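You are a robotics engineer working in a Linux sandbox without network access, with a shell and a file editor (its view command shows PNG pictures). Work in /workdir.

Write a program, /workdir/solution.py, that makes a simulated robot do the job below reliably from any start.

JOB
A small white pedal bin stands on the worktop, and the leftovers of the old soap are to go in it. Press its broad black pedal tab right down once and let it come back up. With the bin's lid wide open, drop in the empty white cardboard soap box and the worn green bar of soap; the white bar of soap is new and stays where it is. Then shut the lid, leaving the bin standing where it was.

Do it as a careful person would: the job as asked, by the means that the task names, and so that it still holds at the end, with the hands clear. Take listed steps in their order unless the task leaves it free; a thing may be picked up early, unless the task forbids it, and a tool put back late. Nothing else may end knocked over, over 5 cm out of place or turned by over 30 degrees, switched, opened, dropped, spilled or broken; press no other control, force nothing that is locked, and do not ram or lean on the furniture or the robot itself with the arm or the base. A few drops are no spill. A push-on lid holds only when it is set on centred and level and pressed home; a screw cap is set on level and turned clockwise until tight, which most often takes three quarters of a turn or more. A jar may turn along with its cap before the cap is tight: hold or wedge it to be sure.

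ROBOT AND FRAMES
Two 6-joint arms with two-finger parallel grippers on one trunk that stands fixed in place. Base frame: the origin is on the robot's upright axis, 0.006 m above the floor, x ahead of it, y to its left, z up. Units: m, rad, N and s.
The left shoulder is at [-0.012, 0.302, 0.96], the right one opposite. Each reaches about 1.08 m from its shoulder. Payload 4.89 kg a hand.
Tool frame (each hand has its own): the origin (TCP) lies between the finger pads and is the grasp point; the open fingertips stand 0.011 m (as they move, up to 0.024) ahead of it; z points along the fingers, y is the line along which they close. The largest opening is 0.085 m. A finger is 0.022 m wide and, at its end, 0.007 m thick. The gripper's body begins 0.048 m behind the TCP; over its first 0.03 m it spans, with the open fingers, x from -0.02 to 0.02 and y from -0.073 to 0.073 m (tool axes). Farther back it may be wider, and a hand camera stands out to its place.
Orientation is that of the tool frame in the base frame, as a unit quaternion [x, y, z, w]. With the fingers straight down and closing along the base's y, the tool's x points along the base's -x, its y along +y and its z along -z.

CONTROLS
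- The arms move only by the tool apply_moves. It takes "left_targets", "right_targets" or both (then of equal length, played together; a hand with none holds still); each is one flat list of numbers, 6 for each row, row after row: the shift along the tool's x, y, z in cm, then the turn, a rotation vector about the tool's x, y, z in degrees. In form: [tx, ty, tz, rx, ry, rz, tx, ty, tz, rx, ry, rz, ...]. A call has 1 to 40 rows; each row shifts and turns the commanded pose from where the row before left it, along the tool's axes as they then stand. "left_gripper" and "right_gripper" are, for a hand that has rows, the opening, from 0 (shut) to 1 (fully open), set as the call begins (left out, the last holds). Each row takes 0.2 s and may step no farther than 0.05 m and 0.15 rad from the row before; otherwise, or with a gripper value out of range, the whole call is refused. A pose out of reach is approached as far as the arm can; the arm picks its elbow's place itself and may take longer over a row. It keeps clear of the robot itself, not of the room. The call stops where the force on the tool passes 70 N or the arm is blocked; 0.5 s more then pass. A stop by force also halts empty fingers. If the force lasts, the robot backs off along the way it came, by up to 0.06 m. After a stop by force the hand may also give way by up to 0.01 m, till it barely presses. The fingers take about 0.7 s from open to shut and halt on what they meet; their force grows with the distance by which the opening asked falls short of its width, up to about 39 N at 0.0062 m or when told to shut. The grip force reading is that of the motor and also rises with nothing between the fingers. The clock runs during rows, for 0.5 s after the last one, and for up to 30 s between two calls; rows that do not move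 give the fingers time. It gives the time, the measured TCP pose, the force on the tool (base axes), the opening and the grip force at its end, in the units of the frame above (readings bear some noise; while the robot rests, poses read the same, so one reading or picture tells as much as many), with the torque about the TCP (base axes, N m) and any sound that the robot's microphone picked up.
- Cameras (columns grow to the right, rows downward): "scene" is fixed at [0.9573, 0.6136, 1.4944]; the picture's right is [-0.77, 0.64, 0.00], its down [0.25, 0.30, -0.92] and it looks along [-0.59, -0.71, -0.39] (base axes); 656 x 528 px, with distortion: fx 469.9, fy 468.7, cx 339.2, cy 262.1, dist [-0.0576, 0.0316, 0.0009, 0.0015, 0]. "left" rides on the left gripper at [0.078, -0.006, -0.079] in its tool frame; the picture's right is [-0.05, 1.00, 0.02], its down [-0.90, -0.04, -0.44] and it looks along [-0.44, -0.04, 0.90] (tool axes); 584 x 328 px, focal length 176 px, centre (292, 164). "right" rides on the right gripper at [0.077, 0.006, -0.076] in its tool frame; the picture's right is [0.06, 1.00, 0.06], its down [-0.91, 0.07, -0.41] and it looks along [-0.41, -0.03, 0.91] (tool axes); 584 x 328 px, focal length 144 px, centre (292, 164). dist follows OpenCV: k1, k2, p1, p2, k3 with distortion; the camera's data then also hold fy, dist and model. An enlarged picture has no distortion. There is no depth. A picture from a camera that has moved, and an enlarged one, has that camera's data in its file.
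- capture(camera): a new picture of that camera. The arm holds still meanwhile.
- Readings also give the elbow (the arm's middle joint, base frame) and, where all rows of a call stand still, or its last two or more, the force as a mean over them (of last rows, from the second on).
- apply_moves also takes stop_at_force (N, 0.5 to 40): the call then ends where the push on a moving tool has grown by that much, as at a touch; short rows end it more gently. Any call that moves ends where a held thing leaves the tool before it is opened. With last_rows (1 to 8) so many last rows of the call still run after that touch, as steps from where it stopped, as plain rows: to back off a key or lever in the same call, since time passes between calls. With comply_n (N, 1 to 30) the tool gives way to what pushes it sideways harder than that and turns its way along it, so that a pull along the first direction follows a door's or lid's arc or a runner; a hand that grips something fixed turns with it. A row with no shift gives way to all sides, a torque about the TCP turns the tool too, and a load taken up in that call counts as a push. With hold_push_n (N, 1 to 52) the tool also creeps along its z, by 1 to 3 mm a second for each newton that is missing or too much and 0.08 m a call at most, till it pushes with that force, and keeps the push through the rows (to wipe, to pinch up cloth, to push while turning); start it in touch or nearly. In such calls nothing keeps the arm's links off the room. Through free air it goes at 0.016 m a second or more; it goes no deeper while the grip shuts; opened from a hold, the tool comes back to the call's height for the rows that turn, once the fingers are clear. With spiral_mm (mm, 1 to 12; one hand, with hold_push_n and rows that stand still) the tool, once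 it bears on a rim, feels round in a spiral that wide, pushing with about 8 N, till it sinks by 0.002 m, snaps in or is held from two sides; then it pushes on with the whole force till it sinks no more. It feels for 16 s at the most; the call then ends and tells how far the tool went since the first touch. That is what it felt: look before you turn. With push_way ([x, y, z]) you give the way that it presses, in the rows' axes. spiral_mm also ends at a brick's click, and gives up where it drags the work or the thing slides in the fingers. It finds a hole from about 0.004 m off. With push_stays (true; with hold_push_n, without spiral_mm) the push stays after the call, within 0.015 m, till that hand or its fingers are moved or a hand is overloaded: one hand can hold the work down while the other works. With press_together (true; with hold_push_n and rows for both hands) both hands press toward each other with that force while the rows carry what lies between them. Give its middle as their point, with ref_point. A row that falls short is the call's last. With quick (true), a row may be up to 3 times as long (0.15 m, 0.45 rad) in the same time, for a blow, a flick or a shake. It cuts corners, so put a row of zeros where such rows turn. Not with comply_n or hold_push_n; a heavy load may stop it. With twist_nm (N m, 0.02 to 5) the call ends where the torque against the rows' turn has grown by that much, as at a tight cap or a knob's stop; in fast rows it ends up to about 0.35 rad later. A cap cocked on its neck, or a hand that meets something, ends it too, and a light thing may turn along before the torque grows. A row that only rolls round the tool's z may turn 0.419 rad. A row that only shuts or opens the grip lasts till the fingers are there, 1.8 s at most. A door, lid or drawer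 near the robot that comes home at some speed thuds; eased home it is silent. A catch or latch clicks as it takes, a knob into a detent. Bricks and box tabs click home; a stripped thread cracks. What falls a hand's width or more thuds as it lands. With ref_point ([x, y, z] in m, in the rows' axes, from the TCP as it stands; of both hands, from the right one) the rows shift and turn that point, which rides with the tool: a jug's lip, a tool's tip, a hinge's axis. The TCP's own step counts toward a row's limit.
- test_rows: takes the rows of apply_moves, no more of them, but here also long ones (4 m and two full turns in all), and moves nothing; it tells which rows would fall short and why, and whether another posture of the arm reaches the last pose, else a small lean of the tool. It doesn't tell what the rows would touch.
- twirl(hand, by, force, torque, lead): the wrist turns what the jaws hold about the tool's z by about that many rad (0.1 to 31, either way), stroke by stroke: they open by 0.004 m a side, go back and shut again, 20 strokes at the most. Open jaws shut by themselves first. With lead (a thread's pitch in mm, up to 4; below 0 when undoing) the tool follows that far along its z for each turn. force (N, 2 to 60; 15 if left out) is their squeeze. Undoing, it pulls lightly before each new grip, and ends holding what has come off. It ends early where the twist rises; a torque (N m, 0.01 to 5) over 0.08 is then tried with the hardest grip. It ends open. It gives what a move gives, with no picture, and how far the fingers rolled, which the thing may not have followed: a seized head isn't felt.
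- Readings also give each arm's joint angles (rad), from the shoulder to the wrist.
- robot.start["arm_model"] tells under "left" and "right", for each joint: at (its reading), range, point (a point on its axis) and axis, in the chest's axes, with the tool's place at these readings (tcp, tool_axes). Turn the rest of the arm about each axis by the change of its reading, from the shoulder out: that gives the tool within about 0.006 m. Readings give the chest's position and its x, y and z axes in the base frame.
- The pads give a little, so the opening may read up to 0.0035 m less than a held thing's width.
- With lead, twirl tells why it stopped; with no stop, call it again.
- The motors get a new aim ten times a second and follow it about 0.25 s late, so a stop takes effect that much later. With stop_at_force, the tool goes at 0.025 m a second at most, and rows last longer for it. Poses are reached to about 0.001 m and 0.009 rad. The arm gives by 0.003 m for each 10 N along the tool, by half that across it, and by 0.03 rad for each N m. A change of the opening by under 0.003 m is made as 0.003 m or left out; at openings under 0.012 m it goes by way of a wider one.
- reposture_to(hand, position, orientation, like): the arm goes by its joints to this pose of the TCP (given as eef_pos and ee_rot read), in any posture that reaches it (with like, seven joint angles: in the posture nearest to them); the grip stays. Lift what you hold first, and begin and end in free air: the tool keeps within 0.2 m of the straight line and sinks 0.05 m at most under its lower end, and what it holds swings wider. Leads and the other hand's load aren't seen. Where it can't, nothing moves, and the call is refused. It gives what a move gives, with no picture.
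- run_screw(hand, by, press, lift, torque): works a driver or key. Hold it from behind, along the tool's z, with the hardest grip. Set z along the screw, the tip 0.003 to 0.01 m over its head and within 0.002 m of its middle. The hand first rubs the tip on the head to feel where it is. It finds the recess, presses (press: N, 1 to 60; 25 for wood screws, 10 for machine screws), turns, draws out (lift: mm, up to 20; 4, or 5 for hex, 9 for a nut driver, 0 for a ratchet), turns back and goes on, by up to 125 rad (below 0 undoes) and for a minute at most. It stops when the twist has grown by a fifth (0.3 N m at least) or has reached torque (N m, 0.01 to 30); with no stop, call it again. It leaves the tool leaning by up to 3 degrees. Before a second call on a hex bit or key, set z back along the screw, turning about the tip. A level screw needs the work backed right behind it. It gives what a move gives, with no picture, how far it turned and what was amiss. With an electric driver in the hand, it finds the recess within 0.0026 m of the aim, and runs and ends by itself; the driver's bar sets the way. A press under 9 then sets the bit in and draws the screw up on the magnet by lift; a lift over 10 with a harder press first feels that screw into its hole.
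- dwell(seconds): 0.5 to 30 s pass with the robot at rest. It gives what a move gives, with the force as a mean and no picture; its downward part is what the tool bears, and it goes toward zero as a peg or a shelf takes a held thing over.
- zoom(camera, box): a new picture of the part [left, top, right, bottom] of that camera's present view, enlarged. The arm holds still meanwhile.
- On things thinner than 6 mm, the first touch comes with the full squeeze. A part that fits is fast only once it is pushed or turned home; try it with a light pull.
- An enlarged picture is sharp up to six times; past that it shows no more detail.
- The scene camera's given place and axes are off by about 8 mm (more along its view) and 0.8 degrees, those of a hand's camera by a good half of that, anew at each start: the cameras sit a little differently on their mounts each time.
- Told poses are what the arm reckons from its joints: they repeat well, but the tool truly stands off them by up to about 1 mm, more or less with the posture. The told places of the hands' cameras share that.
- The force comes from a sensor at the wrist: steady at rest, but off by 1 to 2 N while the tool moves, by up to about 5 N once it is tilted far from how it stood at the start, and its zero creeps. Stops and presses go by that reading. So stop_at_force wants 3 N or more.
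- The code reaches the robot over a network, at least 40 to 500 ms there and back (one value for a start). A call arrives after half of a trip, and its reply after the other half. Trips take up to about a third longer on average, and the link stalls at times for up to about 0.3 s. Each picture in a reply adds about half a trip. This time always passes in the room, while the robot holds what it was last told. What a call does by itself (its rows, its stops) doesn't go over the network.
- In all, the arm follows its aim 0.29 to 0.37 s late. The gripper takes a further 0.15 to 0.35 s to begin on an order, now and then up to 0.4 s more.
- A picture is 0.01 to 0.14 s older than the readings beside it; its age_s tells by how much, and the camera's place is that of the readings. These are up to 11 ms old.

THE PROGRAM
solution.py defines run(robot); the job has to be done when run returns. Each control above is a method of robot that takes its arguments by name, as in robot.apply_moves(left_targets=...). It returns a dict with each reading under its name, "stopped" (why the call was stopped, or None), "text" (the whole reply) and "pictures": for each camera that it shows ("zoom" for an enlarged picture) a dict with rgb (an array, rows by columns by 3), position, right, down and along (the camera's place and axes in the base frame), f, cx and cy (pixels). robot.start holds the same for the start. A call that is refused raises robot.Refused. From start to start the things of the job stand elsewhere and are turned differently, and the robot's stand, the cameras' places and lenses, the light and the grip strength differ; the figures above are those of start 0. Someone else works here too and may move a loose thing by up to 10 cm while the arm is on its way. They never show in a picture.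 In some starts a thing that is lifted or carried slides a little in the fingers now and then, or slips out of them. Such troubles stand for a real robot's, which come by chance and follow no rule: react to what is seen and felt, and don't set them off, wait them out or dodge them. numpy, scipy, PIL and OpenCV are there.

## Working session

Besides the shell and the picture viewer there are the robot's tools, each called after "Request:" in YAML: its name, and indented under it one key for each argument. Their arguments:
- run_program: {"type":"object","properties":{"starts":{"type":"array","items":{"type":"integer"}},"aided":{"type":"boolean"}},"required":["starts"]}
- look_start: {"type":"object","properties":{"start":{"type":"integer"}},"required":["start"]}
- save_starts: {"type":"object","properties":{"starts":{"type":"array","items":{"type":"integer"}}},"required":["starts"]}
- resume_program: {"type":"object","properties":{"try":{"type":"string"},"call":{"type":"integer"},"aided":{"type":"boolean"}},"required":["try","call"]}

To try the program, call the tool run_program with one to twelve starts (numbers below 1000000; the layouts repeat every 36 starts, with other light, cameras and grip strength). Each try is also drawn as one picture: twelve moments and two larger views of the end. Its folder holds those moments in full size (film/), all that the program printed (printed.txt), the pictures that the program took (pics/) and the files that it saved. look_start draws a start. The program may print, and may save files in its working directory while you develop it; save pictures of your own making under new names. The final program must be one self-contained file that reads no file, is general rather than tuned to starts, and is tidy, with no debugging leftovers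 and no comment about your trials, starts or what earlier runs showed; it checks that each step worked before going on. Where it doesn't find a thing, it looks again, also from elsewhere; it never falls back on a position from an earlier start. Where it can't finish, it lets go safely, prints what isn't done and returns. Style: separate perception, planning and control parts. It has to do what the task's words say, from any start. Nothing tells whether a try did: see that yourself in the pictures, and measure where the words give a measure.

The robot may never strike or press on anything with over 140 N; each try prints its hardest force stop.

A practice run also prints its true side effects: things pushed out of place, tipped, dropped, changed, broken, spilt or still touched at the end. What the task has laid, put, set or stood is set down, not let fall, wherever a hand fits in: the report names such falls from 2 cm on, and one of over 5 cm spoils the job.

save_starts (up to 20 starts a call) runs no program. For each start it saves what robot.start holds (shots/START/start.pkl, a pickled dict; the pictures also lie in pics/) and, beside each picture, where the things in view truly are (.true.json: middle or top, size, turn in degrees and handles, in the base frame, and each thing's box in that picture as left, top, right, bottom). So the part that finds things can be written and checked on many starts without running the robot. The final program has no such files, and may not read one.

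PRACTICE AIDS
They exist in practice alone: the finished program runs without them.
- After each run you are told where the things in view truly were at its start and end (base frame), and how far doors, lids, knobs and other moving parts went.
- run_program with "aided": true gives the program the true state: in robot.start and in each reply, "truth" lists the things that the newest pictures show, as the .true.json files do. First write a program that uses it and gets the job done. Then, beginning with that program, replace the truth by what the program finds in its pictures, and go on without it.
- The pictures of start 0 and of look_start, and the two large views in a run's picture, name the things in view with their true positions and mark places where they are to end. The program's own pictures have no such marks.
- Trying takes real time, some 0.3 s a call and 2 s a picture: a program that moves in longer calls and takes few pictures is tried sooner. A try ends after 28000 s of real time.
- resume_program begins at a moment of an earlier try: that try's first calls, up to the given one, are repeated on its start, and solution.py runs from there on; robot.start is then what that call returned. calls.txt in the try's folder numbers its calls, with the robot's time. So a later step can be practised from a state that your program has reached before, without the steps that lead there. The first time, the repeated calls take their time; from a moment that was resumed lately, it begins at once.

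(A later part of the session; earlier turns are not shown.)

```bash
cd /workdir; wc -l src/*; cat dev/build.sh; cat dev/tr.sh; ls runs | tail -20; cat src/e_job.py
```

```text
  187 src/a_head.py
  530 src/b_perception.py
  453 src/c_planning.py
  119 src/d_control.py
  389 src/e_job.py
 1678 total
cd /workdir; cat src/[a-e]_*.py > solution.py; [ "$1" = final ] || cat dev/shim.py >> solution.py; python3 -m py_compile solution.py && wc -l solution.py
for d in "$@"; do echo "== $d"; grep -E "SIGHT|AREA|LID|stopped|left the" $d/trace.txt | sed 's/binerr.*//; s/the soap box/box/; s/the green soap/soap/; s/, /,/g; s/  */ /g; s/the force on the tool changed by as much.*/TOUCH/' | cut -c1-170 | awk '/LID|AREA/{printf "%s;",$0;next}{print}'; echo; done
016_start47
016_start48
016_start49
016_start50
017_start41
017_start42
017_start51
017_start53
017_start55
018_start39
018_start40
018_start41
018_start50
018_start55
019_start36
019_start41
019_start44
019_start45
019_start48
019_start54
# =============================================================================
# The job
# =============================================================================

SURVEY_PLACES = ((0.48, 0.33, 1.34), (0.58, 0.24, 1.38), (0.40, 0.20, 1.36))  # of the left hand
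WORKTOP_HEIGHTS = np.arange(0.79, 0.90, 0.015)
LEAST_BIN_SCORE, LEAST_JUG_SCORE, LEAST_ITEM_SCORE, LEAST_SHADED_SCORE = 0.3, 0.3, 0.55, 0.3
TUMBLE_REACH = 0.33  # how far a thing may bounce from under the hand


class DeadEnd(Setback):
    """A setback after which another try would be in vain."""


def persist(step, tries):
    """Do a step, beginning it anew after a setback."""
    for _ in range(tries - 1):
        try:
            return step()
        except DeadEnd:
            raise
        except Setback as setback:
            print(f"Trying again, as {setback}.")
    return step()


def expect(condition, complaint, kind=Setback):
    if not condition:
        raise kind(complaint)


def nearer_hand(place):
    return "left" if place[1] > 0 else "right"


class Job:
    def __init__(self, robot):
        self.hands = Hands(robot)
        self.scene = None
        self.pedal_pressed = False
        self.last_seen = {}
        self.fell_at = {}

    # ---- Getting about ----

    def planner(self, hand):
        return Planner(self.scene, self.hands.arm(hand), self.hands.arm(OTHER[hand]))

    def go_to(self, plan):
        """Travel to the first pose of a plan."""
        if sweep(plan.way[-1] - plan.way[0]) > 0.006:
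            stopped = self.hands.travel(plan.hand, plan.way)
            expect(not stopped, f"the {plan.hand} arm was stopped ({stopped})")

    def take_up(self, viewpoints):
        """Travel to the best of some viewpoints, if there is room for any."""
        with contextlib.suppress(NoRoom):
            self.go_to(choose(viewpoints, "look"))

    def stand_by(self, *hands):
        for hand in hands:
            self.take_up(self.planner(hand).stand_by())

    # ---- Looking ----

    def survey(self):
        """Find the bin, the worktop and what lies on it."""
        for place in SURVEY_PLACES:
            for hand in HANDS:
                self.hands.set_opening(hand, FULL_OPENING)
                pose = Frame(np.multiply(place, [1, SIDE[hand], 1]), turn(UP, np.pi) @ FINGERS_DOWN)
                expect(not self.hands.move(hand, [pose], BRISK), f"the {hand} arm is blocked")
                self.hands.calibrate_camera(hand)
            wide = [self.hands.view(hand) for hand in HANDS]
            rough = find_bin(wide, WORKTOP_HEIGHTS, 0.0).frame
            close = [self.hands.view(hand, rough.world(bin_bounds(0.0))) for hand in HANDS]
            found = refine_bin(close, rough, 0.0, free_height=True)
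            if found.score >= LEAST_BIN_SCORE:
                self.scene = Scene(*find_worktop(wide, found.frame.origin[2]), found.frame)
                return self.note_loose_things()
        raise Setback("the bin is nowhere to be seen")

    def note_loose_things(self):
        halves = [self.view_worktop(hand, self.scene.worktop.world([0.24, 0.36 * SIDE[hand], 0]), (0.27, 0.36))
                  for hand in HANDS]
        for item in (BOX, SOAP):
            sightings = [item.find(*half, self.scene.height, tumbled=False) for half in halves]
            self.last_seen[item] = best_of(sightings, LEAST_ITEM_SCORE)
        box, jugs = self.last_seen[BOX], [find_jug(*half, self.scene.height) for half in halves]
        jugs = [jug.frame for jug in jugs if jug.score >= LEAST_JUG_SCORE]
        self.scene = replace(self.scene, jugs=tuple(jug for jug in jugs if not box or jug.distance(box.frame) > 0.09))

    def view_worktop(self, hand, spot, reach):
        """A view of the worktop round a spot, with the bin masked, and that region."""
        region = region_round(spot, reach)
        view = self.hands.view(hand, grid(*region, [self.scene.height]))
        mask_bin(view, self.scene.bin, self.scene.lid_angle)
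        return view, region

    def bin_has_moved(self, hand):
        """Check the bin's place in a hand's present view, and take note of a new one."""
        known, lid_angle = self.scene.bin, self.scene.lid_angle

        def fit(frame):
            return refine_bin([self.hands.view(hand, frame.world(bin_bounds(lid_angle)))], frame, lid_angle)

        def elsewhere(frame):
            return frame.distance(known) > 0.016 or frame.angle(known) > 0.12

        found = fit(known)
        if found.score < LEAST_BIN_SCORE or elsewhere(found.frame):
            found = best_of([found, fit(find_bin([self.hands.view(hand)], [self.scene.height], lid_angle).frame)])
        moved = found.score >= LEAST_BIN_SCORE and elsewhere(found.frame)
        if moved:
            self.scene = replace(self.scene, bin=found.frame)
        return moved

    def lid_angle(self, hand):
        """The lid's angle in a hand's present view, or None if that doesn't tell."""
        return measure_lid(self.hands.view(hand, self.scene.bin.world(bin_bounds(LID_WIDE_OPEN))), self.scene.bin)

    def lid_seen_below(self, hand, limit):
        angle = self.lid_angle(hand)
        return angle is not None and angle < limit

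    def note_lid(self, angle):
        self.scene = replace(self.scene, lid_angle=LID_WIDE_OPEN if angle > LID_STAYS else max(angle, 0.0))

    def inspect_lid(self, *hands):
        """The angle at which the lid has come to rest, from the first of the hands that can make it out."""
        self.hands.wait(3.0)
        for hand in hands:
            self.take_up(self.planner(hand).watch_lid())
            if (angle := self.lid_angle(hand)) is not None:
                self.note_lid(angle)
                return angle
            self.stand_by(hand)
        raise Setback("the lid can't be made out")

    def sight(self, hand, item, spot, reach):
        """The item, if a hand's present view shows it near a spot; where it was last seen, a faint match will do."""
        tumbled = item in self.fell_at and apart(spot, self.fell_at[item]) < TUMBLE_REACH
        found = item.find(*self.view_worktop(hand, spot, reach), self.scene.height, tumbled)
        if found and found.agrees_with(self.last_seen[item]):
            return best_of([found], LEAST_SHADED_SCORE)
        at_jug = found and any(apart(found.frame.origin, jug.origin) < JUG_RADIUS for jug in self.scene.jugs)
        return best_of([found], SURE_SCORE if at_jug else LEAST_ITEM_SCORE)

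    def look_for(self, hand, item, spot, distance, side=UP):
        """Go to look at the worktop round a spot; the item, if it is there."""
        self.stand_by(OTHER[hand])
        self.hands.set_opening(hand, FULL_OPENING)
        self.take_up(self.planner(hand).look(spot, distance, side))
        return self.sight(hand, item, spot, distance / 2)

    def search(self, item, near, reach=np.inf, sides=(UP,)):
        """Look over the worktop piece by piece for an item, beginning near a place."""
        spots = np.vstack([self.scene.worktop.world(grid((0.13, 0.38), (-0.54, -0.27, 0.0, 0.27, 0.54), [0])),
                           self.scene.bin.world(circle(0.17, 0, 5))])
        spots = spots[apart(spots, self.scene.bin.origin) > 0.16]
        distances = apart(spots, near)
        for side, spot in itertools.product(sides, spots[np.argsort(distances)][np.sort(distances) < reach]):
            if found := self.look_for(nearer_hand(spot), item, spot, 0.46, side):
                return found
        return None

    def seen_in_bin(self, hand, item):
        self.stand_by(OTHER[hand])
        floor = self.scene.bin.world(0.04 * UP)
        self.take_up(self.planner(hand).look(floor, 0.4, UP, 8))
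        return item.in_bin(self.hands.view(hand, floor + circle(BIN_RADIUS + 0.005, 0)), self.scene.bin)

    # ---- Opening ----

    def reach_for_pedal(self):
        """Bring one hand just over the pedal, with the other watching the lid; the plans for what follows."""
        self.stand_by(*HANDS)
        press, watch, swing, check = plan_opening(map(self.planner, HANDS))
        self.hands.set_opening(press.hand, 0.0)
        self.go_to(press)
        self.go_to(watch)
        hover, over = press.poses[:2]
        if self.bin_has_moved(watch.hand) or self.hands.feel(press.hand, [over]) or self.bin_has_moved(watch.hand):
            self.hands.move(press.hand, [hover])
            raise Setback("the pedal isn't free where it was seen")
        return press, swing, check

    def reach_for_lid(self, angles, spots):
        """Bring one hand close to the lid's edge; the plan to push it through the angles."""
        self.stand_by(*HANDS)
        swing = choose([plan for hand in HANDS for plan in self.planner(hand).swing(angles, spots)], "reach the lid")
        self.hands.set_opening(swing.hand, 0.0)
        self.go_to(swing)
        expect(not self.bin_has_moved(OTHER[swing.hand]), "the bin has been moved")
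        return swing

    def press_to_stop(self, press):
        """Press the pedal until it gives no more and the lid is up, which also tells the worktop's exact height."""
        hand, bottom = press.hand, press.poses[-1]
        self.hands.move(hand, [bottom.shifted(0.007 * UP)], CREEPING, stop_at_force=40)
        stalls = 0
        for _ in range(16):
            before = self.hands.tool(hand).origin[2]
            self.hands.shift(hand, -0.0016 * UP, CREEPING)
            height = self.hands.tool(hand).origin[2]
            error = height - bottom.origin[2]
            if before - height < 0.0007 and error < 0.009:
                if not self.lid_seen_below(OTHER[hand], LID_ON_PEDAL - 5 * DEGREE * (1 + stalls)):
                    self.scene = self.scene.raised(error)
                    return
                stalls += 1
            if error < -0.009 or stalls > 2:
                break
        expect((self.lid_angle(OTHER[hand]) or 0.0) > LID_ON_PEDAL - 5 * DEGREE, "the pedal didn't go right down")

    def swing_back(self, swing, check):
        """Push the lid, which rests on a finger, back until it stays."""
        *way_in, catching = swing.poses[:-len(PUSHES)]
        self.note_lid(LID_WIDE_OPEN)
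        try:
            self.go_to(check)
            for push in swing.poses[-len(PUSHES):]:
                self.hands.feel(swing.hand, [catching, push])
                self.hands.wait(1.0)
                self.hands.move(swing.hand, [catching], GENTLE)
                self.hands.wait(6.0)
                angle = self.lid_angle(check.hand)
                expect(angle is not None, "the lid can't be made out")
                if angle > LID_STAYS:
                    return
        finally:
            self.hands.move(swing.hand, way_in[::-1])
        raise Setback("the lid doesn't stay open")

    def open_by_pedal(self):
        """Press the pedal, take the raised lid over, let the pedal up and swing the lid back."""
        press, swing, check = persist(self.reach_for_pedal, 3)
        try:
            self.press_to_stop(press)
            self.pedal_pressed = True
            self.hands.set_opening(swing.hand, 0.0)
            self.go_to(swing)
            self.hands.feel(swing.hand, swing.poses[1:3])
            if self.hands.tool(swing.hand).distance(swing.poses[2]) > 0.023:
                self.hands.move(swing.hand, swing.poses[:1])
                self.hands.travel(swing.hand, swing.way[::-1])
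                raise Setback("the finger can't get under the lid")
        finally:
            self.hands.move(press.hand, press.poses[1:2], GENTLE)
            self.hands.move(press.hand, press.poses[:1])
        self.swing_back(swing, check)

    def open_by_tab(self):
        """Lift the shut lid by its tab and swing it back."""
        swing = self.reach_for_lid(np.r_[np.linspace(0, CATCHING, 7), PUSHES], LID_TAB_SPOTS)
        check = plan_lid_check(swing, self.hands.arm(OTHER[swing.hand]))
        self.hands.feel(swing.hand, swing.poses[1:-len(PUSHES)])
        self.swing_back(swing, check)

    def open_lid(self):
        """Open the lid wide.  Should it have sunk shut again, the pedal is not pressed a second time."""
        self.stand_by(*HANDS)
        if not self.pedal_pressed:
            self.open_by_pedal()
        elif self.inspect_lid(*HANDS) <= LID_STAYS:
            self.open_by_tab()

    # ---- Throwing away ----

    def hand_for(self, thing):
        """The hand on the thing's side of the bin, unless only the other one can take it."""
        hand = nearer_hand(thing.frame.origin - self.scene.bin.origin)
        return next((each for each in (hand, OTHER[hand]) if self.planner(each).alone().grasp(thing)), hand)

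    def nudge(self, item, thing):
        """Slide an item that the fingers can't get round out into the open."""
        self.stand_by(*HANDS)
        nudge = choose([plan for hand in HANDS for plan in self.planner(hand).nudge(thing)], f"get at {item.name}")
        self.hands.set_opening(nudge.hand, 0.0)
        self.go_to(nudge)
        self.hands.feel(nudge.hand, nudge.poses[1:3])
        self.hands.shift(nudge.hand, nudge.poses[3].origin - nudge.poses[2].origin)

    def hover_over(self, item):
        """Bring a hand over the item, following it if it has been moved; the plan to grasp it."""
        near, checked = self.scene.bin.origin, None
        for _ in range(6):
            guess = self.last_seen[item] or self.search(item, near, sides=(UP, UP - 0.7 * AHEAD))
            expect(guess, f"{item.name} is nowhere to be seen", DeadEnd)
            hand, near = self.hand_for(guess), guess.frame.origin
            thing = self.last_seen[item] = self.look_for(hand, item, near, 0.36)
            if not thing or thing.frame.distance(guess.frame) > 0.04:
                continue
            grasps = self.planner(hand).grasp(thing)
            if not grasps:
                self.nudge(item, thing)
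                continue
            grasp = choose(grasps, f"grasp {item.name}")
            self.hands.set_opening(hand, grasp.planner.arm.opening)
            self.go_to(grasp)
            if thing.agrees_with(self.sight(hand, item, thing.frame.origin, 0.12)) or thing.agrees_with(checked):
                return grasp
            checked = thing
        raise DeadEnd(f"{item.name} can't be made out from close by")

    def pick_up(self, item):
        grasp = self.hover_over(item)
        hand, thing = grasp.hand, self.last_seen[item]
        hover, halfway, held = grasp.poses
        width = 2 * thing.half[1]
        self.hands.feel(hand, [halfway, held])
        if self.hands.tool(hand).distance(held) < 0.005:
            self.hands.set_opening(hand, width - item.squeeze)
        if not (self.hands.grips(hand) and self.hands.opening(hand) < width + 0.005):
            self.hands.set_opening(hand, grasp.planner.arm.opening)
            self.hands.move(hand, [hover])
            raise Setback(f"the fingers didn't close on {item.name}")
        self.hands.loads[hand] = load_spheres(thing, self.hands.tool(hand))
        return grasp

    def drop_in(self, hand):
        """Carry the load over the bin's mouth and let it go there, unless it has slipped out."""
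        if not self.hands.grips(hand):
            return
        if self.lid_seen_below(OTHER[hand], LID_ON_PEDAL / 2):
            expect(self.inspect_lid(OTHER[hand]) > LID_STAYS, "the lid has sunk shut")
            self.stand_by(OTHER[hand])
        drop = choose(self.planner(hand).drop(), "reach over the bin")
        self.go_to(drop)
        expect(not self.bin_has_moved(OTHER[hand]), "the bin has been moved")
        self.hands.feel(hand, drop.poses[1:])
        self.hands.release(hand)
        self.hands.move(hand, drop.poses[:1])

    def let_go(self, grasp):
        """Open the hand; what it still holds is first set down where it was taken."""
        hand = grasp.hand
        if self.hands.grips(hand):
            self.go_to(choose([replace(grasp, planner=self.planner(hand))], "put the load back"))
            self.hands.feel(hand, grasp.poses[1:])
        self.hands.release(hand)
        if self.hands.tool(hand).origin[2] < grasp.poses[0].origin[2] - 0.01:
            self.hands.move(hand, grasp.poses[:1])

    def throw_away(self, item):
        if self.scene.lid_angle <= LID_STAYS:
            self.open_lid()
        grasp = self.pick_up(item)
        hand = grasp.hand
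        try:
            self.hands.move(hand, grasp.poses[:1])
            persist(lambda: self.drop_in(hand), 4)
        finally:
            if len(self.hands.loads[hand]):
                self.let_go(grasp)
        parted = self.fell_at[item] = self.hands.tool(hand).origin
        off_middle = apart(parted, self.scene.bin.origin)
        if off_middle < 2 * BIN_RADIUS and self.seen_in_bin(hand, item):
            return
        if self.bin_has_moved(OTHER[hand]) and self.seen_in_bin(hand, item):
            return
        self.last_seen[item] = self.search(item, parted, TUMBLE_REACH)
        expect(off_middle < MOUTH_RADIUS and not self.last_seen[item], f"{item.name} didn't land in the bin")
        print(f"Note: {item.name} fell over the bin's mouth and doesn't lie near by, but can't be made out inside.")

    # ---- Shutting ----

    def shut_lid(self):
        """Tip the lid forward past its balance, from where it sinks shut on its damper."""
        swing = self.reach_for_lid(np.linspace(LID_WIDE_OPEN, LID_ON_PEDAL, 4), LID_EDGE_SPOTS)
        self.hands.feel(swing.hand, swing.poses[1:])
        self.hands.move(swing.hand, swing.poses[1::-1])
        expect(self.inspect_lid(swing.hand, OTHER[swing.hand]) < 5 * DEGREE, "the lid didn't shut")


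def run(robot):
    job = Job(robot)
    steps = [("find the bin", job.survey, 1),
             ("press the pedal and open the lid wide", job.open_lid, 4),
             ("drop the soap box in", functools.partial(job.throw_away, BOX), 6),
             ("drop the green soap in", functools.partial(job.throw_away, SOAP), 6),
             ("shut the lid", job.shut_lid, 3)]
    for index, (_, step, tries) in enumerate(steps):
        try:
            persist(step, tries)
        except (Setback, robot.Refused) as trouble:
            print(f"Stopping, as {trouble}. Not done: {', '.join(name for name, *_ in steps[index:])}.")
            return
    print("The soap box and the green soap are in the bin, and its lid is shut.")
```

```bash
cd /workdir; cat runs/019_start48/printed.txt | cut -c1-250 | tail -30; bash dev/tr.sh runs/019_start48
```

```text
Trying again, as the soap box didn't land in the bin.
Stopping, as the soap box can't be made out from close by. Not done: drop the soap box in, drop the green soap in, shut the lid.
cpu 71 pics 38
== runs/019_start48
 LID 69.0 true 68.2 pedal 6.5 ; LID 96.0 true 94.0 pedal -0.0 ; SIGHT box ok ('0.91',[0.535,0.333,0.861],93,0.0175) true ([0.538,0.334,0.865],92.0,0)
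 SIGHT box ok ('0.85',[0.536,0.328,0.861],93,0.0175) true ([0.538,0.334,0.865],92.0,0)
 SIGHT INJECT 0.161
 AREA False; SIGHT box no ('0.39',[0.548,0.112,0.861],99,0.0175) true ([0.547,0.098,0.865],92.0,0)
 SIGHT box no ('0.43',[0.536,0.115,0.874],63,0.031) true ([0.547,0.098,0.865],92.0,0)
 SIGHT box no ('0.43',[0.554,0.125,0.874],60,0.031) true ([0.547,0.098,0.865],92.0,0)
 SIGHT box ok ('0.85',[0.552,0.103,0.861],96,0.0175) true ([0.547,0.098,0.865],92.0,0)
 SIGHT box ok ('0.44',[0.551,0.113,0.861],87,0.0175) true ([0.547,0.098,0.865],92.0,0)
 SIGHT box no ('0.49',[0.607,0.119,0.874],111,0.031) true ([0.547,0.098,0.865],92.0,0)
 SIGHT box no ('0.46',[0.543,0.083,0.861],96,0.0175) true ([0.547,0.098,0.865],92.0,0)
 SIGHT box no ('0.43',[0.542,0.101,0.861],93,0.0175) true ([0.547,0.098,0.865],92.0,0)
 SIGHT box no ('0.45',[0.538,0.113,0.861],90,0.0175) true ([0.547,0.098,0.865],92.0,0)
 SIGHT box no ('0.49',[0.544,0.103,0.861],93,0.0175) true ([0.547,0.098,0.865],92.0,0)
 SIGHT box ok ('0.85',[0.552,0.103,0.861],96,0.0175) true ([0.547,0.098,0.865],92.0,0)
 SIGHT box no ('0.45',[0.552,0.109,0.861],99,0.0175) true ([0.547,0.098,0.865],92.0,0)
 SIGHT box no ('0.49',[0.55,0.113,0.861],87,0.0175) true ([0.547,0.098,0.865],92.0,0)
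 SIGHT box ok ('0.82',[0.55,0.1,0.861],93,0.0175) true ([0.547,0.098,0.865],92.0,0)
 SIGHT box no ('0.45',[0.551,0.113,0.861],87,0.0175) true ([0.547,0.098,0.865],92.0,0)
 SIGHT box no ('0.39',[0.547,0.117,0.874],69,0.031) true ([0.547,0.098,0.865],92.0,0)
 SIGHT box ok ('0.56',[0.547,0.1,0.861],96,0.0175) true ([0.547,0.098,0.865],92.0,0)
 SIGHT box no ('0.42',[0.553,0.112,0.861],93,0.0175) true ([0.547,0.098,0.865],92.0,0)
 SIGHT box no ('0.43',[0.548,0.114,0.874],72,0.031) true ([0.547,0.098,0.865],92.0,0)
 SIGHT box no ('0.48',[0.547,0.1,0.861],96,0.0175) true ([0.547,0.098,0.865],92.0,0)
 SIGHT box ok ('0.62',[0.551,0.103,0.861],90,0.0175) true ([0.547,0.098,0.865],92.0,0)
 SIGHT box no ('0.41',[0.553,0.116,0.874],75,0.031) true ([0.547,0.098,0.865],92.0,0)
```

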